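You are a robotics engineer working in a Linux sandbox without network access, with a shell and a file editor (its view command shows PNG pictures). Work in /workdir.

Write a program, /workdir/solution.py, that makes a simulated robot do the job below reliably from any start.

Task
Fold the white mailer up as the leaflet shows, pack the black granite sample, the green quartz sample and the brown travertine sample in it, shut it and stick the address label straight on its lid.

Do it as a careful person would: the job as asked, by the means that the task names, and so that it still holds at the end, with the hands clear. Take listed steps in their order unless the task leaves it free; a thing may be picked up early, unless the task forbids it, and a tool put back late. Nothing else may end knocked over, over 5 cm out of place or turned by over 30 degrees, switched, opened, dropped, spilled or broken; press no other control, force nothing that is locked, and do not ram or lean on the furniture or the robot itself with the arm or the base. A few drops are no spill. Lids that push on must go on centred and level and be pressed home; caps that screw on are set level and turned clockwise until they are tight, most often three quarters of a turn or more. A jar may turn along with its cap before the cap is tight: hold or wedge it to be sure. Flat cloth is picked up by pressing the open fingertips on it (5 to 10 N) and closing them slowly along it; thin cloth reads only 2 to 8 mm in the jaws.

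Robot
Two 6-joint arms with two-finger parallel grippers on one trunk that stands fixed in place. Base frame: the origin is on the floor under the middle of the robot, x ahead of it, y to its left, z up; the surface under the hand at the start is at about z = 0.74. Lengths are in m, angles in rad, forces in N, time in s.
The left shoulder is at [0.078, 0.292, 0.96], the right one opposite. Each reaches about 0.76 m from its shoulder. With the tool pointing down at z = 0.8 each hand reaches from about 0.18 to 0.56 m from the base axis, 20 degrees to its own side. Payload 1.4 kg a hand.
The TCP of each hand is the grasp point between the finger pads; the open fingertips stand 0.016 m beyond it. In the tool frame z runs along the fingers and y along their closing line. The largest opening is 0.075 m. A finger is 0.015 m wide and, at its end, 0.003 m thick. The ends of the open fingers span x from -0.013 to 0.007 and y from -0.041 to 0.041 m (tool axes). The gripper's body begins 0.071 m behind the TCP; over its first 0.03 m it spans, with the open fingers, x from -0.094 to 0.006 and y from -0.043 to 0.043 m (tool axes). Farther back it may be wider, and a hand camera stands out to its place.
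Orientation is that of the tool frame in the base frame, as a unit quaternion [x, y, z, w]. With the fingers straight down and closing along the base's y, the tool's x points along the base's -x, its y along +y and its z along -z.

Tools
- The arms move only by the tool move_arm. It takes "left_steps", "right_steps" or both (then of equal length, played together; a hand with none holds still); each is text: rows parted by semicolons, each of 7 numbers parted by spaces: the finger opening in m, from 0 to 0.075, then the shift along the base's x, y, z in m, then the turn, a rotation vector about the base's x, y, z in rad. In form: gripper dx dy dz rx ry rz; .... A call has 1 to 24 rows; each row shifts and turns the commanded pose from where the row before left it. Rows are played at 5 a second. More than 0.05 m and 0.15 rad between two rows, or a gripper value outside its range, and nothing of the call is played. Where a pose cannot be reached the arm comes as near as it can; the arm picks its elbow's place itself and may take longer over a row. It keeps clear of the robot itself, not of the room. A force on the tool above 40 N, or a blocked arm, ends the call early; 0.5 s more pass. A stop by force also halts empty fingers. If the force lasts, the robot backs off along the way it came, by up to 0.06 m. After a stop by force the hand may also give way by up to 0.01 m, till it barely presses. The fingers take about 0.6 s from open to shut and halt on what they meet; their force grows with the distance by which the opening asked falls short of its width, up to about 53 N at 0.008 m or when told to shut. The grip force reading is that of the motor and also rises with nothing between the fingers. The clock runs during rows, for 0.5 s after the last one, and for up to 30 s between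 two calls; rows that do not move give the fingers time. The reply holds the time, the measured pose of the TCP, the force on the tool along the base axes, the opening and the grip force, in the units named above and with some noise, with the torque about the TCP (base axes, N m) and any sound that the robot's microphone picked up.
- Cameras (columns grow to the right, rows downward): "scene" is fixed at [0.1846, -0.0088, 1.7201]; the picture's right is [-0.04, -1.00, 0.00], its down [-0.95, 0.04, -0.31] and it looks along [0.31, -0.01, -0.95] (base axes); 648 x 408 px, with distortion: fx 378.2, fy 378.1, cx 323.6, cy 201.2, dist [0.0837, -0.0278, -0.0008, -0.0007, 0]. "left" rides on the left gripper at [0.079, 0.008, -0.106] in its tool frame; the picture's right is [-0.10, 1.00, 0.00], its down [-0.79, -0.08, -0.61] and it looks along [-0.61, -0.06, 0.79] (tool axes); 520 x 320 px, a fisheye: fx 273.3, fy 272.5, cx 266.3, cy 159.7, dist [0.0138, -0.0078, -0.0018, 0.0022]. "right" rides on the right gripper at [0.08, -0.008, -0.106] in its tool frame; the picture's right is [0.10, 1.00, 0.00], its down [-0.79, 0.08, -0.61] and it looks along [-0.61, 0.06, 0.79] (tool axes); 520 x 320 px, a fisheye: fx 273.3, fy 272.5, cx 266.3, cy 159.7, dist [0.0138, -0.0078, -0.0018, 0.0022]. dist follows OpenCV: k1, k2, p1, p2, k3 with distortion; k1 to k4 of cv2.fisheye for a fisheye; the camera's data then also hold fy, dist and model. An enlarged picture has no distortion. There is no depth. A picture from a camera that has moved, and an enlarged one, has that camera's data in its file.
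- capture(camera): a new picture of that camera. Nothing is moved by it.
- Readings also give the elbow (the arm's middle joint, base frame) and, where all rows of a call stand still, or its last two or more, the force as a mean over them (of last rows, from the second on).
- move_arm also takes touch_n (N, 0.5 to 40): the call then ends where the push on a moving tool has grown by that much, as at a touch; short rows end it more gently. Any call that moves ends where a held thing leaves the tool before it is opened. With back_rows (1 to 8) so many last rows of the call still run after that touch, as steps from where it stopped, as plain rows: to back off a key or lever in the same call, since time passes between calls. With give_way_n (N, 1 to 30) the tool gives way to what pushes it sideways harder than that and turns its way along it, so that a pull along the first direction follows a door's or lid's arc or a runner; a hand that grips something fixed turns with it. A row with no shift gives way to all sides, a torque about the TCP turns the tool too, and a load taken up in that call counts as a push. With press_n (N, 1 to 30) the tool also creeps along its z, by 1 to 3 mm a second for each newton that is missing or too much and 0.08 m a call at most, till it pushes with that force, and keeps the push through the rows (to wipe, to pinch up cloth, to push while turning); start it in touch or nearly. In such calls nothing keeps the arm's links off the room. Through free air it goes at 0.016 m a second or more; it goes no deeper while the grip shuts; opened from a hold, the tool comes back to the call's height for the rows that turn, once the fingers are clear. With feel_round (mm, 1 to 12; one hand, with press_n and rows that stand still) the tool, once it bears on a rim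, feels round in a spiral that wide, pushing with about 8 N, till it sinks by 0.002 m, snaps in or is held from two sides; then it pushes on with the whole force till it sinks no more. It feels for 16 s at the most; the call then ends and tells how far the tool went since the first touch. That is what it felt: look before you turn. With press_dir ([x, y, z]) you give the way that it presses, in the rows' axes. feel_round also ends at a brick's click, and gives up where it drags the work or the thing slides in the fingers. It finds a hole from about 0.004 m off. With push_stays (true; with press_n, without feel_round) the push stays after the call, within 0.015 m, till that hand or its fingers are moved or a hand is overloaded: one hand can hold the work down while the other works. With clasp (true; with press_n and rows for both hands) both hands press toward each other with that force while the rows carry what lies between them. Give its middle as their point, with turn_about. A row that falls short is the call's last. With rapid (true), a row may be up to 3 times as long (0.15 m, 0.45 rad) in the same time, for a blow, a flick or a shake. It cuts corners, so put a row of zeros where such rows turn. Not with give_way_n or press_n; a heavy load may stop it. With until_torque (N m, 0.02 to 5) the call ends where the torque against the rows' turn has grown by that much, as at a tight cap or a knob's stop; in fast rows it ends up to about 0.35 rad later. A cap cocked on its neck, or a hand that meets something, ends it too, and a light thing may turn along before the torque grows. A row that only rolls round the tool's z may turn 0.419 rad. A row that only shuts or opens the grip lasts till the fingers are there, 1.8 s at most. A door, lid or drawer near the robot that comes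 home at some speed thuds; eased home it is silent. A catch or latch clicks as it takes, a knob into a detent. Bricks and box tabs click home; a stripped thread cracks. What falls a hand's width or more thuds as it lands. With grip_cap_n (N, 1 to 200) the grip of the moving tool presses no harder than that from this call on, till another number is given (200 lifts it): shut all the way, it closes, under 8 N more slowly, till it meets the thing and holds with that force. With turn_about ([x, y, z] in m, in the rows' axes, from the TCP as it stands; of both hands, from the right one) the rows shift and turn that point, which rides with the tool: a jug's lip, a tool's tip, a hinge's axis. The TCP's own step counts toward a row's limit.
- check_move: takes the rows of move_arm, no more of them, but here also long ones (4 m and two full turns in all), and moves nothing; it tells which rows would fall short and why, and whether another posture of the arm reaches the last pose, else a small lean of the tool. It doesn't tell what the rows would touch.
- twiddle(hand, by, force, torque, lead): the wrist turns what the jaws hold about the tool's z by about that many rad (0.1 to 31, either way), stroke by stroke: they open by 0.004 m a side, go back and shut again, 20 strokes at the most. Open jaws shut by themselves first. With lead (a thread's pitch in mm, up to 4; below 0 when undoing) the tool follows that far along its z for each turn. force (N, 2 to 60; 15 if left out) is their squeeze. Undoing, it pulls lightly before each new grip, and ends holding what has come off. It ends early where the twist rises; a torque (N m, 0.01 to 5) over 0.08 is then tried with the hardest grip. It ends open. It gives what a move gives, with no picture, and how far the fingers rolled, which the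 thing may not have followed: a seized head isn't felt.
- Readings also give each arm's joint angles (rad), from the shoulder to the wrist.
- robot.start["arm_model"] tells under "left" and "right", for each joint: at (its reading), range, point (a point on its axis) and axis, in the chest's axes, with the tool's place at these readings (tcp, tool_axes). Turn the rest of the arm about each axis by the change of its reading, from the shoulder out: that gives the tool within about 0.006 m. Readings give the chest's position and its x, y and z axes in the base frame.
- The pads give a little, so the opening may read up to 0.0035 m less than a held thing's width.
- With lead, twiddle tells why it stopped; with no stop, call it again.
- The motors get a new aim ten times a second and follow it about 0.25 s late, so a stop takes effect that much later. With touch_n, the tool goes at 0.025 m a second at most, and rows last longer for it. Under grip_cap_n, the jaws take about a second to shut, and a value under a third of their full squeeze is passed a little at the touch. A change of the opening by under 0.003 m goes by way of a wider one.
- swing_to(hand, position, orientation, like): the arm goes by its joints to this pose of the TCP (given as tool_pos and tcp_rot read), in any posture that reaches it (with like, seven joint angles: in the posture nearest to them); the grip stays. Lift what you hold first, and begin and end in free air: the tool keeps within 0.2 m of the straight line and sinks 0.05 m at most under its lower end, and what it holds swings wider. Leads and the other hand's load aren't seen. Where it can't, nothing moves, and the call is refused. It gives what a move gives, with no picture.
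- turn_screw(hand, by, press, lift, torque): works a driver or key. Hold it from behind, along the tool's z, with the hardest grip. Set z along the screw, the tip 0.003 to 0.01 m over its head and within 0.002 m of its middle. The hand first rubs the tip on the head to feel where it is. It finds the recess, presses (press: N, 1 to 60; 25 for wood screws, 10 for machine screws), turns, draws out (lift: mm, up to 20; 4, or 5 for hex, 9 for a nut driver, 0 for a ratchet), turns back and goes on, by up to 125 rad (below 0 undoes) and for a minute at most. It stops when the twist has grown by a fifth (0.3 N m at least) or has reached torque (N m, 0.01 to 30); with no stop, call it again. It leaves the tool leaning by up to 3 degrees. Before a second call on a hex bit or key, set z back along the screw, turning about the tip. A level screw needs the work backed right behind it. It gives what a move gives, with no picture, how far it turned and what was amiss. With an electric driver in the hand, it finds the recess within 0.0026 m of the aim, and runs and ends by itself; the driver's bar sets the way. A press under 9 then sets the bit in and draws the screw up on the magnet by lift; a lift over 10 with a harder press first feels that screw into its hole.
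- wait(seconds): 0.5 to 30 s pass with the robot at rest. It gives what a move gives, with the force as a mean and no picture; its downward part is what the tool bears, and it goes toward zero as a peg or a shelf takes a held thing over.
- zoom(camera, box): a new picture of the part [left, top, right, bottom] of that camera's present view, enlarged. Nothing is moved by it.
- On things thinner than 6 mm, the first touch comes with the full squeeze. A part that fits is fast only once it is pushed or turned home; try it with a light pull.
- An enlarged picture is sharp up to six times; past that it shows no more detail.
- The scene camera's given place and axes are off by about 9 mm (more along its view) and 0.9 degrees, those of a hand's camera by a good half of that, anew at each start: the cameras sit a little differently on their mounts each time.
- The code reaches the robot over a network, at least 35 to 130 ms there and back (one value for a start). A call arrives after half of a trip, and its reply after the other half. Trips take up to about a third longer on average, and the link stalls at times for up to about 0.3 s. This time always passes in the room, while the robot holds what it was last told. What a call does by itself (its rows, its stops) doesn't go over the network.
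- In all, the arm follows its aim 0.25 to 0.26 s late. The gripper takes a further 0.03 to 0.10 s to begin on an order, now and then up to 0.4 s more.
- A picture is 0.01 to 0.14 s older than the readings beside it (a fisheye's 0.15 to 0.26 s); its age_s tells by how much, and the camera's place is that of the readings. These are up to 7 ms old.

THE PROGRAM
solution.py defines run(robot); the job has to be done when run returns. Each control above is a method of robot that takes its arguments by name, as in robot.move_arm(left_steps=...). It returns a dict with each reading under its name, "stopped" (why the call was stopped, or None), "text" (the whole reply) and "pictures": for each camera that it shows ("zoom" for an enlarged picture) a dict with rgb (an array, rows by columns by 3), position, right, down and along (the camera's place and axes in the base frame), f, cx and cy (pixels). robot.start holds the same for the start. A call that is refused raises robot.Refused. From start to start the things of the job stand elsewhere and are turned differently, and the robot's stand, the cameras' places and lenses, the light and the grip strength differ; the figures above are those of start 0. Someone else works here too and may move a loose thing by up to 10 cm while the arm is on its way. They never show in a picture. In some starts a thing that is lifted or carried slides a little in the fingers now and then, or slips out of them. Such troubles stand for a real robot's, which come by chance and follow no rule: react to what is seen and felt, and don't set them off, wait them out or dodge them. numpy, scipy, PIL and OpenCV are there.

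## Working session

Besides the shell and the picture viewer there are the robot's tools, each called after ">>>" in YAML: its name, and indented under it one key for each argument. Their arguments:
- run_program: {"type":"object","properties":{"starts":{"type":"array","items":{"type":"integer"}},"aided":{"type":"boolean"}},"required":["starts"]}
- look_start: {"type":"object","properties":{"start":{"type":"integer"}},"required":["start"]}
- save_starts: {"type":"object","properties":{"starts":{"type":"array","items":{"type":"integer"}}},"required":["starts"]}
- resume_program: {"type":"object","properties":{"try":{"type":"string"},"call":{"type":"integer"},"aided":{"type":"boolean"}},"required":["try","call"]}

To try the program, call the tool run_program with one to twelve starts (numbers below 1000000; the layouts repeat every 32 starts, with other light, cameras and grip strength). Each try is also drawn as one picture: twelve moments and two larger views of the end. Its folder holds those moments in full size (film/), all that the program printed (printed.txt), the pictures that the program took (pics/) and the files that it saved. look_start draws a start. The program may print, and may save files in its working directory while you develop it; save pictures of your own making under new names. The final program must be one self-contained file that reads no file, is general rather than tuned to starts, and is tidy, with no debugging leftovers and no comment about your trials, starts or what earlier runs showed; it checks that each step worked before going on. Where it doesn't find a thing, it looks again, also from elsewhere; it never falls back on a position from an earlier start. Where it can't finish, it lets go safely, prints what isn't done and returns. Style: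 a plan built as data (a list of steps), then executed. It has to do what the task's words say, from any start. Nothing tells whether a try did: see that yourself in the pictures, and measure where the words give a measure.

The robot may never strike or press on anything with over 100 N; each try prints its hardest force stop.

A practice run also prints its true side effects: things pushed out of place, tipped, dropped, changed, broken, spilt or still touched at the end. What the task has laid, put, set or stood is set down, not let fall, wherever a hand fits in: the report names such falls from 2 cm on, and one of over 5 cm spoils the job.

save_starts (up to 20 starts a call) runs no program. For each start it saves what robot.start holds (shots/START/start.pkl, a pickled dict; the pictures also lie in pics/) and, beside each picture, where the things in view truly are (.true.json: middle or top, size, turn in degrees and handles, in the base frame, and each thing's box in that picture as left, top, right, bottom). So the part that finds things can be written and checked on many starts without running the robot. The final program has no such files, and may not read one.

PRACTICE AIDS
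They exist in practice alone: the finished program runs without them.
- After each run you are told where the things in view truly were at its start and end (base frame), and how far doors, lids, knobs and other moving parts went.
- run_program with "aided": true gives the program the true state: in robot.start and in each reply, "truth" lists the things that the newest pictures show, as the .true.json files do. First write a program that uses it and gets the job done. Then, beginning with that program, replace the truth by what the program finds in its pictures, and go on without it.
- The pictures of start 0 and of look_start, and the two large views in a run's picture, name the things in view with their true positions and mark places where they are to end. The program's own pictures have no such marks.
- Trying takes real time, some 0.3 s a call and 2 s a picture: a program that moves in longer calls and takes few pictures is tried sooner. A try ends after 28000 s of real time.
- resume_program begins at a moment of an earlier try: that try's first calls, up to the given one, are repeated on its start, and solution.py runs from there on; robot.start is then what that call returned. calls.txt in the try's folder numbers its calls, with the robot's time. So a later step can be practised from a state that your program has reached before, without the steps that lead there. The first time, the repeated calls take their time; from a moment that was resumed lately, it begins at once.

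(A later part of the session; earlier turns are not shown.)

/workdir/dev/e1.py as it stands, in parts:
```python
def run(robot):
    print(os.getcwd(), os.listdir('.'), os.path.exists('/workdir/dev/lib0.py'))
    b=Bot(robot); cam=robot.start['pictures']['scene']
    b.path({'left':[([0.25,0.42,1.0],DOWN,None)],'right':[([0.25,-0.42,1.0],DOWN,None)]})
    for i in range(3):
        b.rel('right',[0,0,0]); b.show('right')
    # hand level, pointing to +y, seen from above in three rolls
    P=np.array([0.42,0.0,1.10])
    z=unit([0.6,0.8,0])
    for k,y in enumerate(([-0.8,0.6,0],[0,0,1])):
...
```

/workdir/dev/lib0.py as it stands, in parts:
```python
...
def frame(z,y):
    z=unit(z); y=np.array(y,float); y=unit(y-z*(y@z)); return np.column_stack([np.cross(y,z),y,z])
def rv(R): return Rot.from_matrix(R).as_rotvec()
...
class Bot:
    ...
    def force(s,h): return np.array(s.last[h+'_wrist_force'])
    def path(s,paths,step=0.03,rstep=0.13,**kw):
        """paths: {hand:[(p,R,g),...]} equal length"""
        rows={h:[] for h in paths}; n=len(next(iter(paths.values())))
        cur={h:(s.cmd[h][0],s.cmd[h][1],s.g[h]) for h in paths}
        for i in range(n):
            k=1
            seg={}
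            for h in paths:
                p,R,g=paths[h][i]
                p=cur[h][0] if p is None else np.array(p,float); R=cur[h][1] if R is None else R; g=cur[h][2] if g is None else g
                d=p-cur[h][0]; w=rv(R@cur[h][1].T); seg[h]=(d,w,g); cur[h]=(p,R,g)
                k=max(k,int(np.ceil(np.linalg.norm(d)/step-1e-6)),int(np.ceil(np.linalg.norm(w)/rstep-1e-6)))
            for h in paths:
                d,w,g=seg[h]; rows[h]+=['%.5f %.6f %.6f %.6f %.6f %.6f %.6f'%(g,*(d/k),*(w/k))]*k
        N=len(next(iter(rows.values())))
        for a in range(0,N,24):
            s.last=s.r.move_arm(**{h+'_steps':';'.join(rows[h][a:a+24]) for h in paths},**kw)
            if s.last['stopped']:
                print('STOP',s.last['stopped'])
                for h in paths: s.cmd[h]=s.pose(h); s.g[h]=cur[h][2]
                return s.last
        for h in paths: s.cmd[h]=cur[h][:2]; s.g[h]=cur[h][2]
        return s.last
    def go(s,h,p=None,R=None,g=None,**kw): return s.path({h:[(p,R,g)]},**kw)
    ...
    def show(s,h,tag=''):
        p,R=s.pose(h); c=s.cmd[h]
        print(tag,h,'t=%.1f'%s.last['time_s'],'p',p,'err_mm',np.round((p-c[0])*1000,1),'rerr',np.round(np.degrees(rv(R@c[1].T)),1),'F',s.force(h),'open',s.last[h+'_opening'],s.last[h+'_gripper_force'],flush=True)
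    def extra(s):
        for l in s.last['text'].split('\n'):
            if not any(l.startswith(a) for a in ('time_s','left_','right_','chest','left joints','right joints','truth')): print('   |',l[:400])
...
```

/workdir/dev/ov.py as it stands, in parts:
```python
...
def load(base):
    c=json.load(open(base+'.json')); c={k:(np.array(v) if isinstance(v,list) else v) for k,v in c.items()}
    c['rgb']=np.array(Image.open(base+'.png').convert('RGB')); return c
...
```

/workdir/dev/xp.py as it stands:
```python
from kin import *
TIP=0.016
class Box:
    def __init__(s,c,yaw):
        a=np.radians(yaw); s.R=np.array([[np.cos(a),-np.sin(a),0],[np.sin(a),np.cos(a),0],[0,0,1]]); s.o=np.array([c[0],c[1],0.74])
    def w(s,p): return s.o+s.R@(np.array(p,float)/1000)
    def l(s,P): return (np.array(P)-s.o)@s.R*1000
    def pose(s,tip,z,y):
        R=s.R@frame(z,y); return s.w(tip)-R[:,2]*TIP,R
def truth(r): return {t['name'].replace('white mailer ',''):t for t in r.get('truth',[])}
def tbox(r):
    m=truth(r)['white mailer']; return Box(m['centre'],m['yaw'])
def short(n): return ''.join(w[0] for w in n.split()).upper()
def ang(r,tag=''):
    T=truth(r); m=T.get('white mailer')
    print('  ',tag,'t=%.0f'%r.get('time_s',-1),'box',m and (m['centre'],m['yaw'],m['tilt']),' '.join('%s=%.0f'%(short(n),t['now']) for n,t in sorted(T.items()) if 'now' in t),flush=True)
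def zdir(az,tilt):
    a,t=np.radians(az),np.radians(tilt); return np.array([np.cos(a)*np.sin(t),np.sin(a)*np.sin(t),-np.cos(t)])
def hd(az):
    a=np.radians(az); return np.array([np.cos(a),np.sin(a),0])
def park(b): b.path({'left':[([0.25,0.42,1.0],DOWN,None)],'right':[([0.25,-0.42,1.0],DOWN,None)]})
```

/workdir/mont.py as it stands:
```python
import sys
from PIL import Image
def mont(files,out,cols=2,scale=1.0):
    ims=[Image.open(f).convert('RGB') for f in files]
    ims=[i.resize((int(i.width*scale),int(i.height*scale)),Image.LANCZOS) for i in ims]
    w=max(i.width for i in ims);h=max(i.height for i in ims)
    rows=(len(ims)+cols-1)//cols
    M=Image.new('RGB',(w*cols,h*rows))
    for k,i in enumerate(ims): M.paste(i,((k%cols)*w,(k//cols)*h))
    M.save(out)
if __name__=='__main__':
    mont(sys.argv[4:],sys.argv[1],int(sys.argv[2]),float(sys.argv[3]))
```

>>> run_program:
  starts: [1]
  aided: true

```text
start 1: the program ran to its end; ended at 27 s after 21 calls; force stops 0; side effects: sample box is still touched; picture: runs/005_start1/film.png
truly, at the start (base frame, m): white mailer middle [0.44, -0.08, 0.741], turned -91.0 degrees; black granite sample middle [0.38, 0.201, 0.748], turned -114.0 degrees; white mailer inside top [0.444, -0.08, 0.743], turned -91.0 degrees; green quartz sample middle [0.598, 0.092, 0.748], turned 153.0 degrees; brown travertine sample middle [0.731, 0.086, 0.748], turned -79.0 degrees; address label middle [0.581, -0.359, 0.8], turned -109.0 degrees; white mailer right front ear middle [0.348, -0.182, 0.741], turned to -0.0 degrees (shut 90.0, open 0.0); white mailer right outer wall middle [0.438, -0.201, 0.741], turned to -0.0 degrees (shut 90.0, open 0.0); white mailer front wall middle [0.349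, -0.078, 0.741], turned to -0.0 degrees (shut 90.0, open 0.0); white mailer right wall top middle [0.437, -0.242, 0.741], turned to 0.0 degrees (shut 90.0, open 0.0); white mailer right inner wall middle [0.436, -0.282, 0.741], turned to 0.0 degrees (shut 90.0, open 0.0); white mailer left front ear middle [0.352, 0.026, 0.741], turned to -0.0 degrees (shut 90.0, open 0.0); white mailer left inner wall middle [0.444, 0.122, 0.741], turned to 0.0 degrees (shut 90.0, open 0.0); white mailer right back ear middle [0.528, -0.186, 0.741], turned to 0.0 degrees (shut 90.0, open 0.0); white mailer left wall top middle [0.443, 0.082, 0.741], turned to 0.0 degrees (shut 90.0, open 0.0); white mailer left outer wall middle [0.442, 0.041, 0.741], turned to -0.0 degrees (shut 90.0, open 0.0)
truly, at the end (base frame, m): white mailer middle [0.441, -0.078, 0.741], turned -91.0 degrees; black granite sample middle [0.38, 0.201, 0.748], turned -114.0 degrees; white mailer inside top [0.445, -0.078, 0.743], turned -91.0 degrees; green quartz sample middle [0.598, 0.092, 0.748], turned 153.0 degrees; brown travertine sample middle [0.731, 0.086, 0.748], turned -79.0 degrees; address label middle [0.581, -0.359, 0.8], turned -109.0 degrees; white mailer right inner wall middle [0.435, -0.28, 0.742], turned to -0.0 degrees (shut 90.0, open 0.0); white mailer right wall top middle [0.436, -0.24, 0.742], turned to -0.0 degrees (shut 90.0, open 0.0); white mailer left outer wall middle [0.444, 0.043, 0.741], turned to 0.0 degrees (shut 90.0, open 0.0); white mailer back wall middle [0.532, -0.08, 0.741], turned to 0.0 degrees (shut 90.0, open 0.0); white mailer right outer wall middle [0.437, -0.199, 0.742], turned to 0.0 degrees (shut 90.0, open 0.0); white mailer left back ear middle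 [0.533, 0.024, 0.742], turned to 0.0 degrees (shut 90.0, open 0.0); white mailer front wall middle [0.349, -0.076, 0.742], turned to 0.0 degrees (shut 90.0, open 0.0); white mailer left front ear middle [0.353, 0.028, 0.742], turned to 0.0 degrees (shut 90.0, open 0.0); white mailer left wall top middle [0.445, 0.084, 0.742], turned to -0.0 degrees (shut 90.0, open 0.0); white mailer right back ear middle [0.528, -0.184, 0.742], turned to 0.0 degrees (shut 90.0, open 0.0)
truly, parts that move: white mailer right front ear turns from 90 (shut) to 0 (open) degrees: -0 at the start, -0 to -0 on the way, -0 at the end; white mailer right outer wall turns from 90 (shut) to 0 (open) degrees: -0 at the start, -0 to -0 on the way, 0 at the end; white mailer front wall turns from 90 (shut) to 0 (open) degrees: -0 at the start, -0 to -0 on the way, 0 at the end; white mailer right wall top turns from 90 (shut) to 0 (open) degrees: 0 at the start, 0 to 0 on the way, -0 at the end; white mailer right inner wall turns from 90 (shut) to 0 (open) degrees: 0 at the start, 0 to 0 on the way, -0 at the end; white mailer left front ear turns from 90 (shut) to 0 (open) degrees: -0 at the start, -0 to -0 on the way, 0 at the end; white mailer left inner wall turns from 90 (shut) to 0 (open) degrees: 0 at the start, 0 to 0 on the way, -0 at the end; white mailer right back ear turns from 90 (shut) to 0 (open) degrees: 0 at the start, 0 to 0 on the way, 0 at the end
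```

```bash
cd /workdir; R=$(ls -d runs/* | tail -1); cat $R/log.txt | cut -c1-200; python3 mont.py /tmp/a.png 4 0.7 $R/pics/*zoom.png $R/film/11*
```

```text
    t=0 box ([0.44, -0.08, 0.741], -91.0, 0) FW=-0 LFE=-0 LIW=0 LOW=-0 LWT=0 RBE=0 RFE=-0 RIW=0 ROW=-0 RWT=0
 left t=2.6 p [ 0.4464 -0.0505  0.8143] err_mm [-0.1  2.7  0.4] rerr [-0.1  0.1  0.2] F [-3.1  2.9  0.6] open 0.0 35.4
STOP stopped in row 3 (left hand): the force on the tool changed by as much as was asked; the commanded pose now lies on the row's line, as far along as the tool got
 left t=5.5 p [ 0.4477 -0.0519  0.7675] err_mm [0. 0. 0.] rerr [0. 0. 0.] F [ 0.1 -0.4  3. ] open 0.0 35.3
 left t=6.2 p [ 0.4463 -0.0523  0.7655] err_mm [-1.4 -0.4  6. ] rerr [ 0.1  0.1 -0.1] F [-2.   2.5 12. ] open 0.0 34.9
 right t=8.4 p [ 0.4371 -0.3286  0.8249] err_mm [ 1.4 -0.8  0.3] rerr [-0.3  0.1 -0.3] F [-4.   1.2  0.4] open 0.04 0.0
STOP stopped in row 3 (right hand): the force on the tool changed by as much as was asked; the commanded pose now lies on the row's line, as far along as the tool got
 right t=11.8 p [ 0.436  -0.3287  0.7652] err_mm [0. 0. 0.] rerr [0. 0. 0.] F [ 1.9 -1.1  0.5] open 0.04 0.0
table at 0.6220385643551651
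[240.   0.   1.] right t=13.9 p [ 0.4362 -0.3143  0.7652] err_mm [ 0.3 -1.5 -0.5] rerr [-0.3 -0.3  0.3] F [ 1.2 -2.4  1. ] open 0.04 0.4
    t=14 box ([0.44, -0.08, 0.741], -91.0, 0) BW=0 FW=0 LBE=0 LFE=0 LOW=0 LWT=-0 RBE=0 RIW=-0 ROW=0 RWT=-0
[234.   0.   1.] right t=15.1 p [ 0.4359 -0.3091  0.7652] err_mm [-0.1 -2.3 -0.5] rerr [-0.5 -0.3  0.3] F [ 1.5 -3.1  3.7] open 0.04 0.0
    t=15 box ([0.44, -0.08, 0.741], -91.0, 0) BW=0 FW=0 LBE=0 LFE=0 LOW=0 LWT=-0 RBE=0 RIW=-0 ROW=0 RWT=-0
[229.   0.   1.] right t=16.2 p [ 0.4352 -0.3065  0.7649] err_mm [-0.9 -4.7 -0.8] rerr [-1.2 -0.2  0.6] F [-0.5 -5.5  2.7] open 0.04 0.8
    t=16 box ([0.44, -0.078, 0.741], -91.0, 0) BW=0 FW=0 LBE=0 LFE=0 LOW=0 LWT=-0 RBE=0 RIW=-0 ROW=0 RWT=-0
[229.   0.   4.] right t=17.2 p [ 0.4344 -0.3064  0.7655] err_mm [-1.7 -4.6 -2.7] rerr [-1.3 -0.1  0.6] F [ 0.9 -4.   0.4] open 0.0402 1.1
    t=17 box ([0.441, -0.078, 0.741], -91.0, 0) BW=0 FW=0 LBE=0 LFE=0 LOW=0 LWT=-0 RBE=0 RIW=0 ROW=0 RWT=0
[229.   0.   7.] right t=18.2 p [ 0.4355 -0.3054  0.7675] err_mm [-0.6 -3.6 -3.7] rerr [-1.3 -0.4  0.8] F [ 2.  -3.  -0.9] open 0.04 0.5
    t=18 box ([0.441, -0.078, 0.741], -91.0, 0) BW=0 FW=0 LBE=0 LFE=0 LOW=0 LWT=-0 RBE=0 RIW=-0 ROW=0 RWT=-0
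[229.   0.  11.] right t=19.3 p [ 0.4348 -0.3022  0.7726] err_mm [-1.3 -0.4 -2.6] rerr [-0.6 -0.1  0.5] F [ 1.1 -0.4 -1. ] open 0.04 0.1
    t=19 box ([0.441, -0.078, 0.741], -91.0, 0) BW=0 FW=0 LBE=0 LFE=0 LOW=0 LWT=-0 RBE=0 RIW=-0 ROW=0 RWT=-0
[227.   0.  21.] right t=21.1 p [ 0.4353 -0.3005  0.783 ] err_mm [-0.9 -0.7 -2.2] rerr [-0.3 -0.   0.4] F [-0.2 -1.4 -0.8] open 0.04 0.0
    t=21 box ([0.441, -0.078, 0.741], -91.0, 0) BW=0 FW=0 LBE=0 LFE=0 LOW=0 LWT=-0 RBE=0 RIW=-0 ROW=0 RWT=-0
[220.   0.  31.] right t=23.1 p [ 0.4358 -0.2929  0.7926] err_mm [-0.5 -0.1 -2.6] rerr [-0.2 -0.2  0.5] F [ 1.8 -1.5 -1.9] open 0.04 0.1
    t=23 box ([0.441, -0.078, 0.741], -91.0, 0) BW=0 FW=0 LBE=0 LFE=0 LOW=0 LWT=-0 RBE=0 RIW=-0 ROW=0 RWT=-0
[200.   0.  51.] right t=26.7 p [ 0.4357 -0.2731  0.8126] err_mm [-0.9 -0.3 -2.6] rerr [-0.3 -0.2  0.3] F [ 2.  -0.6 -1.7] open 0.04 0.0
    t=27 box ([0.441, -0.078, 0.741], -91.0, 0) BW=0 FW=0 LBE=0 LFE=0 LOW=0 LWT=-0 RBE=0 RIW=-0 ROW=0 RWT=-0
```

View /tmp/a.png

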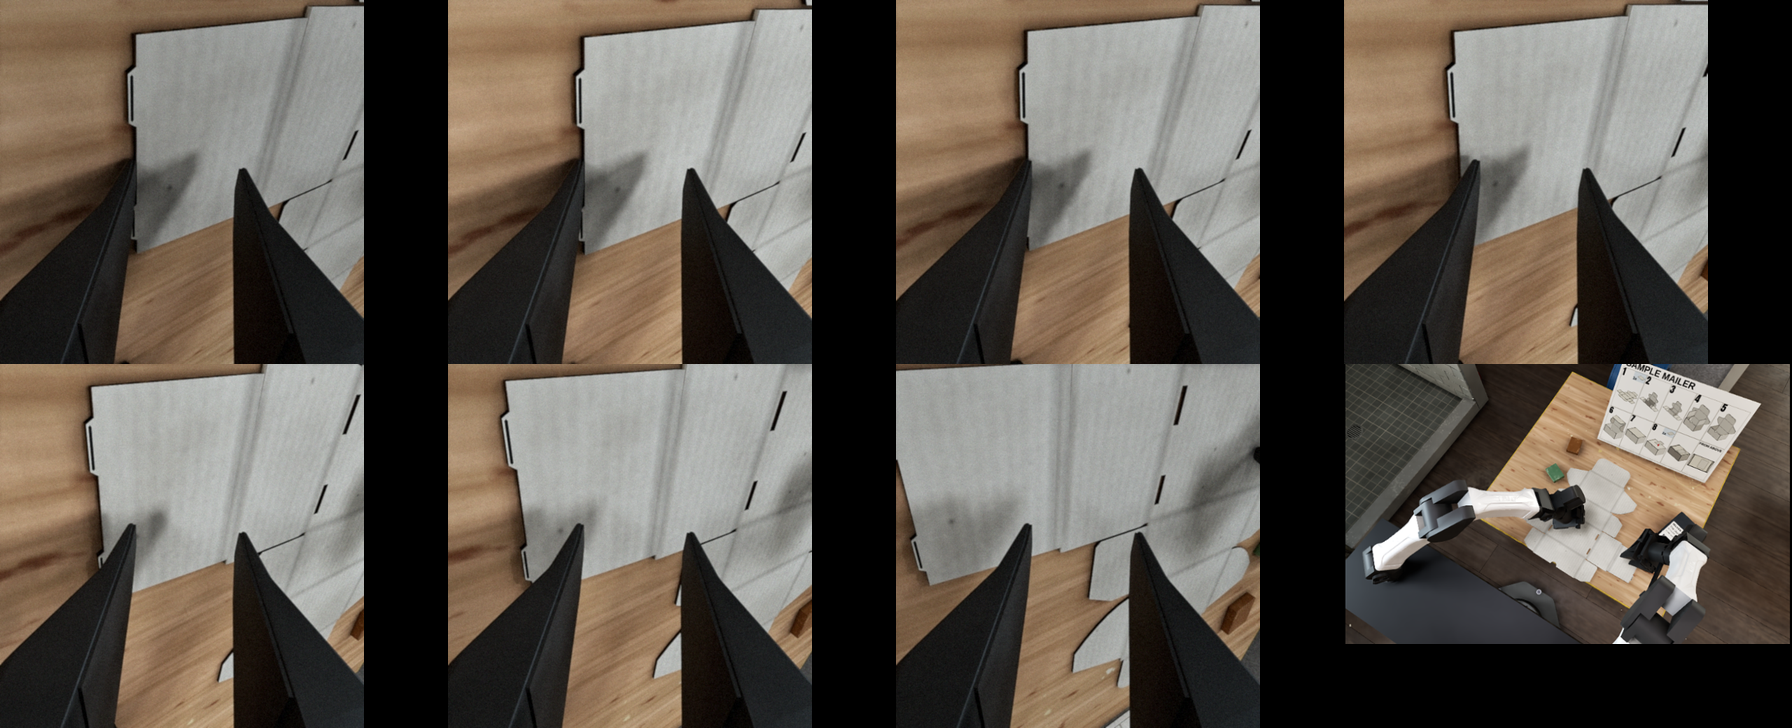

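```bash
cd /workdir; cat > solution.py <<'EOF'
import sys; sys.path.insert(0,'/workdir/dev')
from xp import *
def run(robot):
    sys.stdout=open('log.txt','w')
    b=Bot(robot); cam=robot.start['pictures']['scene']; B=tbox(robot.start); ang(robot.start)
    b.go('right',[0.25,-0.25,0.95])
    z=zdir(-10,25); y=hd(90)
    b.go('left',*B.pose([0,45,60],z,y),0.0); b.show('left')
    b.go('left',*B.pose([0,45,-10],z,y),touch_n=7); b.show('left'); b.rel('left',[0,0,-0.008]); b.show('left')
    z=zdir(115,50); y=-hd(115)
    def W(a,r=62,off=6):
        a=np.radians(a); return [50,-54-r*np.cos(a)-off*np.sin(a),1.5+r*np.sin(a)-off*np.cos(a)]
    b.go('right',*B.pose([50,-160,60],z,y),0.0); b.show('right'); b.extra()
    b.go('right',*B.pose([50,-160,-15],z,y)); b.show('right'); b.extra()
    b.go('right',*B.pose(W(-10),z,y),step=0.01); b.show('right'); b.extra(); ang(b.last)
    cur=-10
    for top in (15,30,60,90,120,135):
        b.path({'right':[(*B.pose(W(a),z,y),None) for a in np.arange(cur+5,top+1,5)]}); b.show('right','top %d'%top); ang(b.last)
        if top in (90,135): robot.capture(camera='scene')
        cur=max(-10,top-55)
        b.path({'right':[(*B.pose(W(a),z,y),None) for a in np.arange(top-5,cur-1,-5)]}); ang(b.last,'rel')
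        ang(robot.wait(seconds=5),'5s')
    for i in range(3): ang(robot.wait(seconds=20),'20s')
    robot.capture(camera='scene')
EOF
```

```text
(no output)
```

>>> run_program:
  starts: [0]
  aided: true

```text
start 0: the program ran to its end; ended at 144 s after 31 calls; force stops 0; side effects: sample box is still touched; picture: runs/006_start0/film.png
truly, at the start (base frame, m): white mailer middle [0.411, -0.019, 0.741], turned -103.0 degrees; black granite sample middle [0.384, 0.251, 0.748], turned 6.0 degrees; white mailer inside top [0.415, -0.02, 0.743], turned -103.0 degrees; green quartz sample middle [0.552, 0.275, 0.748], turned 57.0 degrees; brown travertine sample middle [0.618, 0.158, 0.748], turned -125.0 degrees; address label middle [0.633, -0.259, 0.8], turned -121.0 degrees; white mailer right front ear middle [0.301, -0.101, 0.741], turned to -0.0 degrees (shut 90.0, open 0.0); white mailer right outer wall middle [0.385, -0.137, 0.741], turned to -0.0 degrees (shut 90.0, open 0.0); white mailer right wall top middle [0.376, -0.177, 0.741], turned to 0.0 degrees (shut 90.0, open 0.0); white mailer front wall middle [0.322, 0.001, 0.741], turned to -0.0 degrees (shut 90.0, open 0.0); white mailer right inner wall middle [0.368, -0.216, 0.741], turned to 0.0 degrees (shut 90.0, open 0.0); white mailer right back ear middle [0.477, -0.14, 0.741], turned to 0.0 degrees (shut 90.0, open 0.0); white mailer back wall middle [0.501, -0.039, 0.741], turned to -0.0 degrees (shut 90.0, open 0.0); white mailer left front ear middle [0.346, 0.102, 0.741], turned to -0.0 degrees (shut 90.0, open 0.0); white mailer left outer wall middle [0.438, 0.099, 0.741], turned to -0.0 degrees (shut 90.0, open 0.0); white mailer right lid wing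 middle [0.566, -0.156, 0.741], turned to 0.0 degrees (shut 90.0, open 0.0)
truly, at the end (base frame, m): white mailer middle [0.411, -0.02, 0.741], turned -103.0 degrees; black granite sample middle [0.384, 0.251, 0.748], turned 6.0 degrees; white mailer inside top [0.415, -0.02, 0.743], turned -103.0 degrees; green quartz sample middle [0.552, 0.275, 0.748], turned 57.0 degrees; brown travertine sample middle [0.618, 0.158, 0.748], turned -125.0 degrees; address label middle [0.633, -0.259, 0.8], turned -121.0 degrees; white mailer back wall middle [0.501, -0.039, 0.741], turned to 0.0 degrees (shut 90.0, open 0.0); white mailer left back ear middle [0.522, 0.062, 0.742], turned to 0.0 degrees (shut 90.0, open 0.0); white mailer left outer wall middle [0.438, 0.099, 0.741], turned to 0.0 degrees (shut 90.0, open 0.0); white mailer right back ear middle [0.477, -0.141, 0.742], turned to 0.0 degrees (shut 90.0, open 0.0); white mailer front wall middle [0.323, 0.0, 0.742], turned to -0.0 degrees (shut 90.0, open 0.0); white mailer lid middle [0.589, -0.059, 0.742], turned to -0.0 degrees (shut 90.0, open 0.0); white mailer right outer wall middle [0.385, -0.138, 0.742], turned to 0.0 degrees (shut 90.0, open 0.0); white mailer right front ear middle [0.301, -0.102, 0.742], turned to -0.0 degrees (shut 90.0, open 0.0); white mailer left wall top middle [0.447, 0.138, 0.742], turned to -0.0 degrees (shut 90.0, open 0.0); white mailer left lid wing middle [0.609, 0.039, 0.741], turned to 0.0 degrees (shut 90.0, open 0.0)
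truly, parts that move: white mailer right front ear turns from 90 (shut) to 0 (open) degrees: -0 at the start, -0 to -0 on the way, -0 at the end; white mailer right outer wall turns from 90 (shut) to 0 (open) degrees: -0 at the start, -0 to -0 on the way, 0 at the end; white mailer right wall top turns from 90 (shut) to 0 (open) degrees: 0 at the start, 0 to 0 on the way, -0 at the end; white mailer front wall turns from 90 (shut) to 0 (open) degrees: -0 at the start, -0 to -0 on the way, -0 at the end; white mailer right inner wall turns from 90 (shut) to 0 (open) degrees: 0 at the start, 0 to 0 on the way, -0 at the end; white mailer right back ear turns from 90 (shut) to 0 (open) degrees: 0 at the start, 0 to 0 on the way, 0 at the end; white mailer back wall turns from 90 (shut) to 0 (open) degrees: -0 at the start, -0 to -0 on the way, 0 at the end; white mailer left front ear turns from 90 (shut) to 0 (open) degrees: -0 at the start, -0 to -0 on the way, 0 at the end
```

```bash
cd /workdir; R=$(ls -d runs/* | tail -1); cat $R/log.txt | cut -c1-200; python3 mont.py /tmp/a.png 2 1 $(ls $R/pics/*scene.png | tail -3) $R/film/11*
```

```text
    t=0 box ([0.411, -0.019, 0.741], -103.0, 0) BW=-0 FW=-0 LFE=-0 LOW=-0 RBE=0 RFE=-0 RIW=0 RLW=0 ROW=-0 RWT=0
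 left t=5.4 p [ 0.458  -0.0226  0.8156] err_mm [0.5 0.3 1.1] rerr [0.1 0.1 0.2] F [-5.5  4.1 -0.2] open 0.0 35.1
STOP stopped in row 3 (left hand): the force on the tool changed by as much as was asked; the commanded pose now lies on the row's line, as far along as the tool got
 left t=8.6 p [ 0.4564 -0.0229  0.7623] err_mm [0. 0. 0.] rerr [0. 0. 0.] F [-2.   1.9  0.7] open 0.0 35.2
 left t=9.4 p [ 0.4563 -0.0227  0.7603] err_mm [-0.1  0.2  6. ] rerr [0.  0.2 0.1] F [-3.3  3.6  9.4] open 0.0 34.7
 right t=12.2 p [ 0.2379 -0.1029  0.8558] err_mm [  6.  -68.6  45.5] rerr [ 12.1  14.4 -30.6] F [-0.1  0.5  0.6] open 0.0 38.2
   | right hand out of reach, approached as far as the arm can: row 11 (row 11: the arm would meet the robot's body; short by 0.014 m and 0.105 rad)
 right t=13.2 p [ 0.2379 -0.1036  0.8143] err_mm [  6.  -69.3  79. ] rerr [ 12.   14.4 -30.5] F [-0.5  0.  -0.2] open 0.0 38.4
   | right hand out of reach, approached as far as the arm can: row 2 (row 2: the arm would meet the robot's body; short by 0.008 m and 0.0 rad)
 right t=14.8 p [ 0.2816 -0.1161  0.8142] err_mm [  4.9 -71.5  79.1] rerr [ 11.8  14.1 -30.7] F [-0.8  0.8  0.6] open 0.0 38.4
    t=15 box ([0.411, -0.019, 0.741], -103.0, 0) BW=0 FW=-0 LBE=0 LOW=0 L=-0 RBE=0 RFE=-0 RIW=-0 ROW=0 RWT=-0
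top 15 right t=16.4 p [ 0.281  -0.1142  0.8391] err_mm [  5.7 -69.9  77.1] rerr [ 11.8  14.  -30.5] F [ 0.7  0.1 -1.4] open 0.0 39.0
    t=16 box ([0.411, -0.019, 0.741], -103.0, 0) BW=0 FW=-0 LBE=0 LOW=0 LWT=-0 L=-0 RBE=0 RFE=-0 ROW=0 RWT=-0
   rel t=18 box ([0.411, -0.019, 0.741], -103.0, 0) BW=0 FW=-0 LBE=0 LOW=0 L=-0 RBE=0 RFE=-0 RIW=-0 ROW=0 RWT=-0
   5s t=24 box ([0.411, -0.019, 0.741], -103.0, 0) BW=0 FW=-0 LBE=0 LOW=0 L=-0 RBE=0 RFE=-0 RIW=-0 ROW=0 RWT=-0
top 30 right t=25.9 p [ 0.2864 -0.1159  0.8554] err_mm [  6.5 -70.5  77.8] rerr [ 11.8  13.9 -30.6] F [-0.3  0.2 -0.3] open 0.0 38.3
    t=26 box ([0.411, -0.019, 0.741], -103.0, 0) BW=0 FW=-0 LBE=0 LOW=0 LWT=-0 L=-0 RBE=0 RFE=-0 ROW=0 RWT=-0
   rel t=28 box ([0.411, -0.019, 0.741], -103.0, 0) BW=0 FW=-0 LBE=0 LOW=0 L=-0 RBE=0 RFE=-0 RIW=-0 ROW=0 RWT=-0
   5s t=34 box ([0.411, -0.019, 0.741], -103.0, 0) BW=0 FW=-0 LBE=0 LOW=0 L=-0 RBE=0 RFE=-0 RIW=-0 ROW=0 RWT=-0
top 60 right t=37.1 p [ 0.306  -0.1207  0.8806] err_mm [  6.1 -70.7  78.1] rerr [ 11.8  13.9 -30.6] F [-1.5 -0.6 -1.1] open 0.0 38.3
    t=37 box ([0.411, -0.019, 0.741], -103.0, 0) BW=0 FW=-0 LBE=0 LLW=0 LOW=0 LWT=-0 L=-0 RBE=0 RFE=-0 ROW=0
   rel t=40 box ([0.411, -0.019, 0.741], -103.0, 0) BW=0 FW=-0 LBE=0 LOW=0 LWT=-0 L=-0 RBE=0 RFE=-0 ROW=0 RWT=-0
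   5s t=46 box ([0.411, -0.019, 0.741], -103.0, 0) BW=0 FW=-0 LBE=0 LOW=0 LWT=-0 L=-0 RBE=0 RFE=-0 ROW=0 RWT=-0
top 90 right t=49.5 p [ 0.3347 -0.1275  0.8918] err_mm [  5.4 -70.7  78. ] rerr [ 11.7  13.9 -30.7] F [-1.6 -0.5 -0.4] open 0.0 38.3
    t=50 box ([0.411, -0.019, 0.741], -103.0, 0) BW=0 FW=-0 LBE=0 LLW=0 LOW=0 LWT=-0 L=-0 RBE=0 RFE=-0 ROW=0
   rel t=52 box ([0.411, -0.019, 0.741], -103.0, 0) BW=0 FW=-0 LBE=0 LLW=0 LOW=0 LWT=-0 L=-0 RBE=0 RFE=-0 ROW=0
   5s t=58 box ([0.411, -0.019, 0.741], -103.0, 0) BW=0 FW=-0 LBE=0 LLW=0 LOW=0 LWT=-0 L=-0 RBE=0 RFE=-0 ROW=0
top 120 right t=62.1 p [ 0.3661 -0.1351  0.8863] err_mm [  5.8 -71.2  77.8] rerr [ 11.7  14.  -30.7] F [-0.5  0.1  1.1] open 0.0 38.6
    t=62 box ([0.411, -0.019, 0.741], -103.0, 0) BW=0 FW=-0 LBE=0 LLW=0 LOW=0 LWT=-0 L=-0 RBE=0 ROW=0 RWT=-0
   rel t=65 box ([0.411, -0.019, 0.741], -103.0, 0) BW=0 FW=-0 LBE=0 LLW=0 LOW=0 LWT=-0 L=-0 RBE=0 RFE=-0 ROW=0
   5s t=70 box ([0.411, -0.019, 0.741], -103.0, 0) BW=0 FW=-0 LBE=0 LLW=0 LOW=0 LWT=-0 L=-0 RBE=0 RFE=-0 ROW=0
top 135 right t=73.9 p [ 0.3796 -0.1379  0.8782] err_mm [  5.9 -70.9  78.3] rerr [ 11.7  14.  -30.7] F [-1.5 -0.5  0.4] open 0.0 38.4
    t=74 box ([0.411, -0.019, 0.741], -103.0, 0) BW=0 FW=-0 LBE=0 LLW=0 LOW=0 LWT=-0 L=-0 RBE=0 ROW=0 RWT=-0
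   rel t=77 box ([0.411, -0.019, 0.741], -103.0, 0) BW=0 FW=-0 LBE=0 LLW=0 LOW=0 LWT=-0 L=-0 RBE=0 RFE=-0 ROW=0
   5s t=82 box ([0.411, -0.019, 0.741], -103.0, 0) BW=0 FW=-0 LBE=0 LLW=0 LOW=0 LWT=-0 L=-0 RBE=0 RFE=-0 ROW=0
   20s t=103 box ([0.411, -0.019, 0.741], -103.0, 0) BW=0 FW=-0 LBE=0 LLW=0 LOW=0 LWT=-0 L=-0 RBE=0 RFE=-0 ROW=0
   20s t=124 box ([0.411, -0.019, 0.741], -103.0, 0) BW=0 FW=-0 LBE=0 LLW=0 LOW=0 LWT=-0 L=-0 RBE=0 RFE=-0 ROW=0
   20s t=144 box ([0.411, -0.02, 0.741], -103.0, 0) BW=0 FW=-0 LBE=0 LLW=0 LOW=0 LWT=-0 L=-0 RBE=0 RFE=-0 ROW=0
```

View /tmp/a.png

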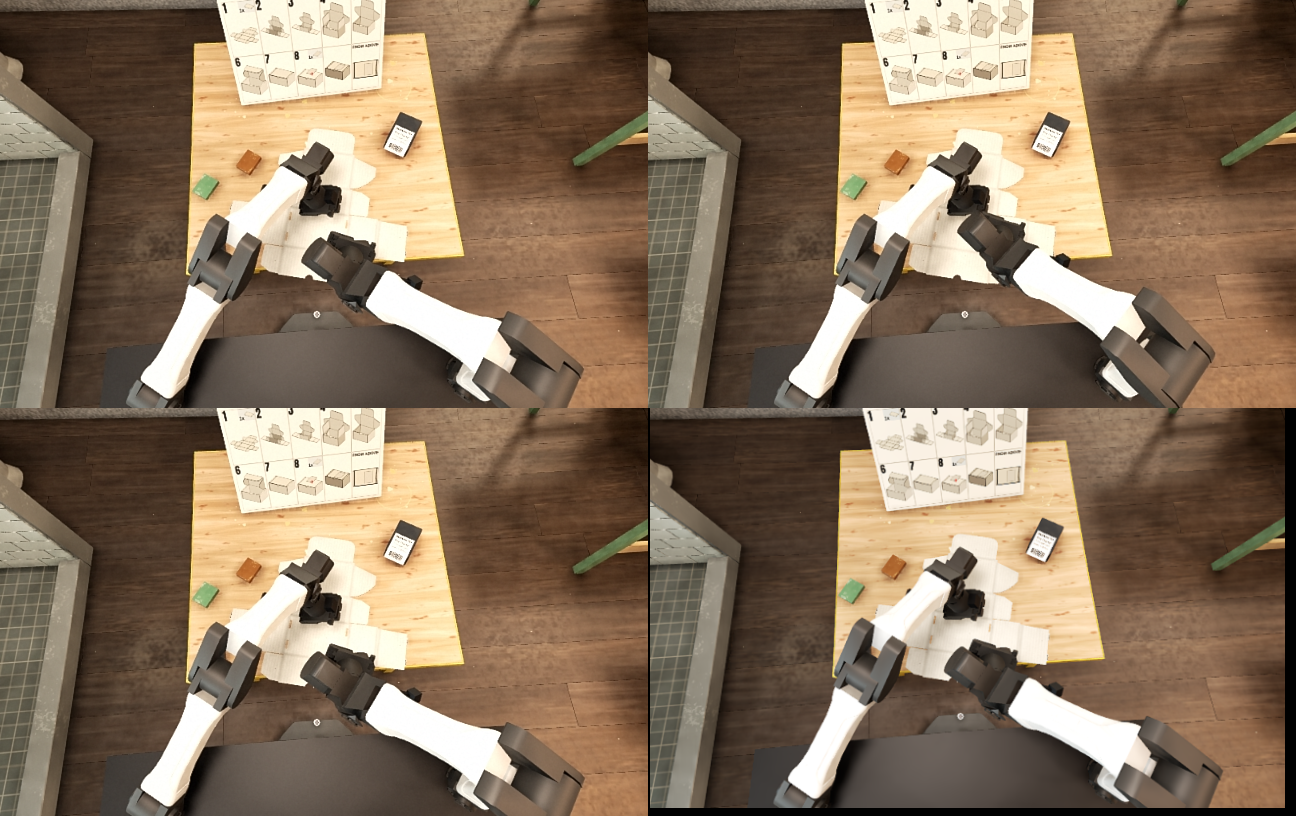

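```bash
cd /workdir; python3 - <<'EOF'
import re
s=open('dev/lib0.py').read()
s=s.replace("""        for h in paths: s.cmd[h]=cur[h][:2]; s.g[h]=cur[h][2]
""","""            if 'out of reach' in s.last['text']:
                s.extra(); raise RuntimeError('reach')
        for h in paths: s.cmd[h]=cur[h][:2]; s.g[h]=cur[h][2]
""")
s=s.replace("print('STOP',s.last['stopped'])","print('STOP',s.last['stopped'][:70])")
s=s.replace("""        print(tag,h,'t=%.1f'%s.last['time_s'],'p',p,'err_mm',np.round((p-c[0])*1000,1),'rerr',np.round(np.degrees(rv(R@c[1].T)),1),'F',s.force(h),'open',s.last[h+'_opening'],s.last[h+'_gripper_force'],flush=True)""",
"""        f=lambda v,n=1:'('+' '.join('%.*f'%(n,x) for x in v)+')'
        print(tag,h[0].upper(),'p',f(p*1000),'e',f((p-c[0])*1000),'r%.1f'%np.degrees(np.linalg.norm(rv(R@c[1].T))),'F',f(s.force(h),0),'g%.1f'%(s.last[h+'_opening']*1000),flush=True)""")
open('dev/lib0.py','w').write(s)
s=open('dev/xp.py').read()
s=s.replace("""for n,t in sorted(T.items()) if 'now' in t)""","""for n,t in sorted(T.items()) if 'now' in t and abs(t['now'])>0.5)""").replace("m and (m['centre'],m['yaw'],m['tilt'])","m and '%.0f %.0f %.0f y%.0f t%.0f'%(*(1000*np.array(m['centre'])),m['yaw'],m['tilt'])")
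open('dev/xp.py','w').write(s)
s=open('solution.py').read()
s=s.replace("z=zdir(115,50); y=-hd(115)","z=zdir(130,35); y=-hd(130)").replace("-160,","-145,").replace("r=62,off=6","r=62,off=5")
open('solution.py','w').write(s)
EOF
python3 - <<'EOF'
import sys; sys.path.insert(0,'/workdir/dev')
from ov import *
c=load('/workdir/runs/002_start0/pics/002_scene')
def bp(uv,z):
    K=np.array([[c['f'],0,c['cx']],[0,c['fy'],c['cy']],[0,0,1]]); x=cv2.undistortPoints(np.array(uv,float).reshape(-1,1,2),K,c['dist']).reshape(-1,2)
    d=x[:,:1]*c['right']+x[:,1:]*c['down']+c['along']; return c['position']+d*((z-c['position'][2])/d[:,2])[:,None]
print(bp([[110,348],[518,318]],0.893)); print(bp([[187,277],[463,255],[425,34],[194,43]],0.74))
EOF
```

```text
[[ 0.166   0.4162  0.893 ]
 [ 0.1869 -0.4069  0.893 ]]
[[ 0.318   0.331   0.74  ]
 [ 0.344  -0.3752  0.74  ]
 [ 1.0391 -0.3612  0.74  ]
 [ 1.0338  0.3546  0.74  ]]
```

>>> run_program:
  starts: [0]
  aided: true

```text
start 0: the program crashed; ended at 13 s after 5 calls; force stops 0; side effects: sample box is still touched; picture: runs/007_start0/film.png
truly, at the start (base frame, m): white mailer middle [0.411, -0.019, 0.741], turned -103.0 degrees; black granite sample middle [0.384, 0.251, 0.748], turned 6.0 degrees; white mailer inside top [0.415, -0.02, 0.743], turned -103.0 degrees; green quartz sample middle [0.552, 0.275, 0.748], turned 57.0 degrees; brown travertine sample middle [0.618, 0.158, 0.748], turned -125.0 degrees; address label middle [0.633, -0.259, 0.8], turned -121.0 degrees; white mailer right front ear middle [0.301, -0.101, 0.741], turned to -0.0 degrees (shut 90.0, open 0.0); white mailer right outer wall middle [0.385, -0.137, 0.741], turned to -0.0 degrees (shut 90.0, open 0.0); white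 mailer right wall top middle [0.376, -0.177, 0.741], turned to 0.0 degrees (shut 90.0, open 0.0); white mailer front wall middle [0.322, 0.001, 0.741], turned to -0.0 degrees (shut 90.0, open 0.0); white mailer right inner wall middle [0.368, -0.216, 0.741], turned to 0.0 degrees (shut 90.0, open 0.0); white mailer right back ear middle [0.477, -0.14, 0.741], turned to 0.0 degrees (shut 90.0, open 0.0); white mailer back wall middle [0.501, -0.039, 0.741], turned to -0.0 degrees (shut 90.0, open 0.0); white mailer left front ear middle [0.346, 0.102, 0.741], turned to -0.0 degrees (shut 90.0, open 0.0); white mailer left outer wall middle [0.438, 0.099, 0.741], turned to -0.0 degrees (shut 90.0, open 0.0); white mailer right lid wing middle [0.566, -0.156, 0.741], turned to 0.0 degrees (shut 90.0, open 0.0)
truly, at the end (base frame, m): white mailer middle [0.411, -0.019, 0.741], turned -103.0 degrees; black granite sample middle [0.384, 0.251, 0.748], turned 6.0 degrees; white mailer inside top [0.415, -0.02, 0.743], turned -103.0 degrees; green quartz sample middle [0.552, 0.275, 0.748], turned 57.0 degrees; brown travertine sample middle [0.618, 0.158, 0.748], turned -125.0 degrees; address label middle [0.633, -0.259, 0.8], turned -121.0 degrees; white mailer back wall middle [0.501, -0.039, 0.741], turned to 0.0 degrees (shut 90.0, open 0.0); white mailer left back ear middle [0.522, 0.063, 0.741], turned to 0.0 degrees (shut 90.0, open 0.0); white mailer right front ear middle [0.301, -0.101, 0.742], turned to -0.0 degrees (shut 90.0, open 0.0); white mailer left outer wall middle [0.438, 0.099, 0.741], turned to 0.0 degrees (shut 90.0, open 0.0); white mailer right back ear middle [0.477, -0.14, 0.741], turned to 0.0 degrees (shut 90.0, open 0.0); white mailer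 front wall middle [0.322, 0.001, 0.742], turned to -0.0 degrees (shut 90.0, open 0.0); white mailer lid middle [0.589, -0.059, 0.741], turned to -0.0 degrees (shut 90.0, open 0.0); white mailer right outer wall middle [0.385, -0.137, 0.742], turned to 0.0 degrees (shut 90.0, open 0.0); white mailer left wall top middle [0.447, 0.139, 0.742], turned to -0.0 degrees (shut 90.0, open 0.0); white mailer left lid wing middle [0.609, 0.039, 0.741], turned to 0.0 degrees (shut 90.0, open 0.0)
truly, parts that move: white mailer right front ear turns from 90 (shut) to 0 (open) degrees: -0 at the start, -0 to -0 on the way, -0 at the end; white mailer right outer wall turns from 90 (shut) to 0 (open) degrees: -0 at the start, -0 to -0 on the way, 0 at the end; white mailer right wall top turns from 90 (shut) to 0 (open) degrees: 0 at the start, 0 to 0 on the way, 0 at the end; white mailer front wall turns from 90 (shut) to 0 (open) degrees: -0 at the start, -0 to -0 on the way, -0 at the end; white mailer right inner wall turns from 90 (shut) to 0 (open) degrees: 0 at the start, 0 to 0 on the way, 0 at the end; white mailer right back ear turns from 90 (shut) to 0 (open) degrees: 0 at the start, 0 to 0 on the way, 0 at the end; white mailer back wall turns from 90 (shut) to 0 (open) degrees: -0 at the start, -0 to -0 on the way, 0 at the end; white mailer left front ear turns from 90 (shut) to 0 (open) degrees: -0 at the start, -0 to -0 on the way, 0 at the end
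Traceback (most recent call last):
  File "solution.py", line 13, in run
    b.go('right',*B.pose([50,-145,60],z,y),0.0); b.show('right'); b.extra()
    ~~~~^^^^^^^^^^^^^^^^^^^^^^^^^^^^^^^^^^^^^^^
  File "/workdir/dev/lib0.py", line 43, in go
    def go(s,h,p=None,R=None,g=None,**kw): return s.path({h:[(p,R,g)]},**kw)
                                                  ~~~~~~^^^^^^^^^^^^^^^^^^^^
  File "/workdir/dev/lib0.py", line 40, in path
    s.extra(); raise RuntimeError('reach')
               ^^^^^^^^^^^^^^^^^^^^^^^^^^^
RuntimeError: reach
```

```bash
cd /workdir; R=$(ls -d runs/* | tail -1); cat $R/log.txt | cut -c1-200; python3 mont.py /tmp/a.png 2 1 $(ls $R/pics/*scene.png | tail -2)
```

```text
    t=0 box 411 -19 741 y-103 t0 
 L p (458.0 -22.6 815.6) e (0.5 0.3 1.1) r0.2 F (-6 4 -0) g0.0
STOP stopped in row 3 (left hand): the force on the tool changed by as much
 L p (456.4 -22.9 762.3) e (0.0 0.0 0.0) r0.0 F (-2 2 1) g0.0
 L p (456.3 -22.7 760.3) e (-0.1 0.2 6.0) r0.2 F (-3 4 9) g0.0
   | right hand out of reach, approached as far as the arm can: row 15 (row 15: the arm would meet the robot's body; short by 0.015 m and 0.122 rad)
```

```bash
cd /workdir; cat > solution.py <<'EOF'
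import sys; sys.path.insert(0,'/workdir/dev')
from xp import *
def run(robot):
    sys.stdout=open('log.txt','w')
    b=Bot(robot); park(b)
    rng=np.random.default_rng(0); out=[]
    def row(p0,R0,p1,R1,g=0): return '%f %f %f %f %f %f %f'%(g,*(p1-p0),*rv(R1@R0.T))
    p0,R0=b.cmd['right']
    t0=time.time()
    for i in range(150):
        az=rng.uniform(-20,90); tilt=rng.uniform(0,75); roll=rng.uniform(-110,110)
        z=zdir(az,tilt); R=frame(z,hd(az+90)); R=R@rm([0,0,np.radians(roll)])
        y=rng.uniform(-0.3,0.05); h=rng.uniform(0.75,0.9); x0=0.40
        p=np.array([x0,y,h]); steps=[row(p0,R0,np.array([0.4,-0.3,0.95]),R0),row(np.array([0.4,-0.3,0.95]),R0,p,R)]+['0 -0.012 0 0 0 0 0']*22
        r=robot.check_move(right_steps=';'.join(steps))
        if i<6: print(az,tilt,roll,y,h,{k:v for k,v in r.items() if k not in('truth',)})
        out.append((p,R,r['text']))
    print(time.time()-t0)
    pickle.dump(out,open('body.pkl','wb'))
EOF
```

```text
(no output)
```

>>> run_program:
  starts: [0]

```text
start 0: the program ran to its end; ended at 19 s after 151 calls; force stops 0; side effects: none; picture: runs/008_start0/film.png
truly, at the start (base frame, m): white mailer middle [0.411, -0.019, 0.741], turned -103.0 degrees; black granite sample middle [0.384, 0.251, 0.748], turned 6.0 degrees; white mailer inside top [0.415, -0.02, 0.743], turned -103.0 degrees; green quartz sample middle [0.552, 0.275, 0.748], turned 57.0 degrees; brown travertine sample middle [0.618, 0.158, 0.748], turned -125.0 degrees; address label middle [0.633, -0.259, 0.8], turned -121.0 degrees; white mailer right front ear middle [0.301, -0.101, 0.741], turned to -0.0 degrees (shut 90.0, open 0.0); white mailer right outer wall middle [0.385, -0.137, 0.741], turned to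 -0.0 degrees (shut 90.0, open 0.0); white mailer right wall top middle [0.376, -0.177, 0.741], turned to 0.0 degrees (shut 90.0, open 0.0); white mailer front wall middle [0.322, 0.001, 0.741], turned to -0.0 degrees (shut 90.0, open 0.0); white mailer right inner wall middle [0.368, -0.216, 0.741], turned to 0.0 degrees (shut 90.0, open 0.0); white mailer right back ear middle [0.477, -0.14, 0.741], turned to 0.0 degrees (shut 90.0, open 0.0); white mailer back wall middle [0.501, -0.039, 0.741], turned to -0.0 degrees (shut 90.0, open 0.0); white mailer left front ear middle [0.346, 0.102, 0.741], turned to -0.0 degrees (shut 90.0, open 0.0); white mailer left outer wall middle [0.438, 0.099, 0.741], turned to -0.0 degrees (shut 90.0, open 0.0); white mailer right lid wing middle [0.566, -0.156, 0.741], turned to 0.0 degrees (shut 90.0, open 0.0)
truly, at the end (base frame, m): white mailer middle [0.411, -0.019, 0.741], turned -103.0 degrees; black granite sample middle [0.384, 0.251, 0.748], turned 6.0 degrees; white mailer inside top [0.415, -0.02, 0.743], turned -103.0 degrees; green quartz sample middle [0.552, 0.275, 0.748], turned 57.0 degrees; brown travertine sample middle [0.618, 0.158, 0.748], turned -125.0 degrees; address label middle [0.633, -0.259, 0.8], turned -121.0 degrees; white mailer right inner wall middle [0.368, -0.216, 0.741], turned to 0.0 degrees (shut 90.0, open 0.0); white mailer right wall top middle [0.376, -0.177, 0.741], turned to 0.0 degrees (shut 90.0, open 0.0); white mailer left inner wall middle [0.455, 0.178, 0.741], turned to 0.0 degrees (shut 90.0, open 0.0); white mailer right outer wall middle [0.385, -0.137, 0.741], turned to -0.0 degrees (shut 90.0, open 0.0); white mailer right front ear middle [0.301, -0.101, 0.741], turned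 to -0.0 degrees (shut 90.0, open 0.0); white mailer left front ear middle [0.346, 0.102, 0.741], turned to -0.0 degrees (shut 90.0, open 0.0); white mailer left wall top middle [0.447, 0.139, 0.741], turned to 0.0 degrees (shut 90.0, open 0.0); white mailer right back ear middle [0.477, -0.14, 0.741], turned to 0.0 degrees (shut 90.0, open 0.0)
truly, parts that move: white mailer right front ear turns from 90 (shut) to 0 (open) degrees: -0 at the start, -0 to -0 on the way, -0 at the end; white mailer right outer wall turns from 90 (shut) to 0 (open) degrees: -0 at the start, -0 to -0 on the way, -0 at the end; white mailer right wall top turns from 90 (shut) to 0 (open) degrees: 0 at the start, 0 to 0 on the way, 0 at the end; white mailer front wall turns from 90 (shut) to 0 (open) degrees: -0 at the start, -0 to -0 on the way, -0 at the end; white mailer right inner wall turns from 90 (shut) to 0 (open) degrees: 0 at the start, 0 to 0 on the way, 0 at the end; white mailer right back ear turns from 90 (shut) to 0 (open) degrees: 0 at the start, 0 to 0 on the way, 0 at the end; white mailer back wall turns from 90 (shut) to 0 (open) degrees: -0 at the start, -0 to -0 on the way, -0 at the end; white mailer left front ear turns from 90 (shut) to 0 (open) degrees: -0 at the start, -0 to -0 on the way, -0 at the end
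```

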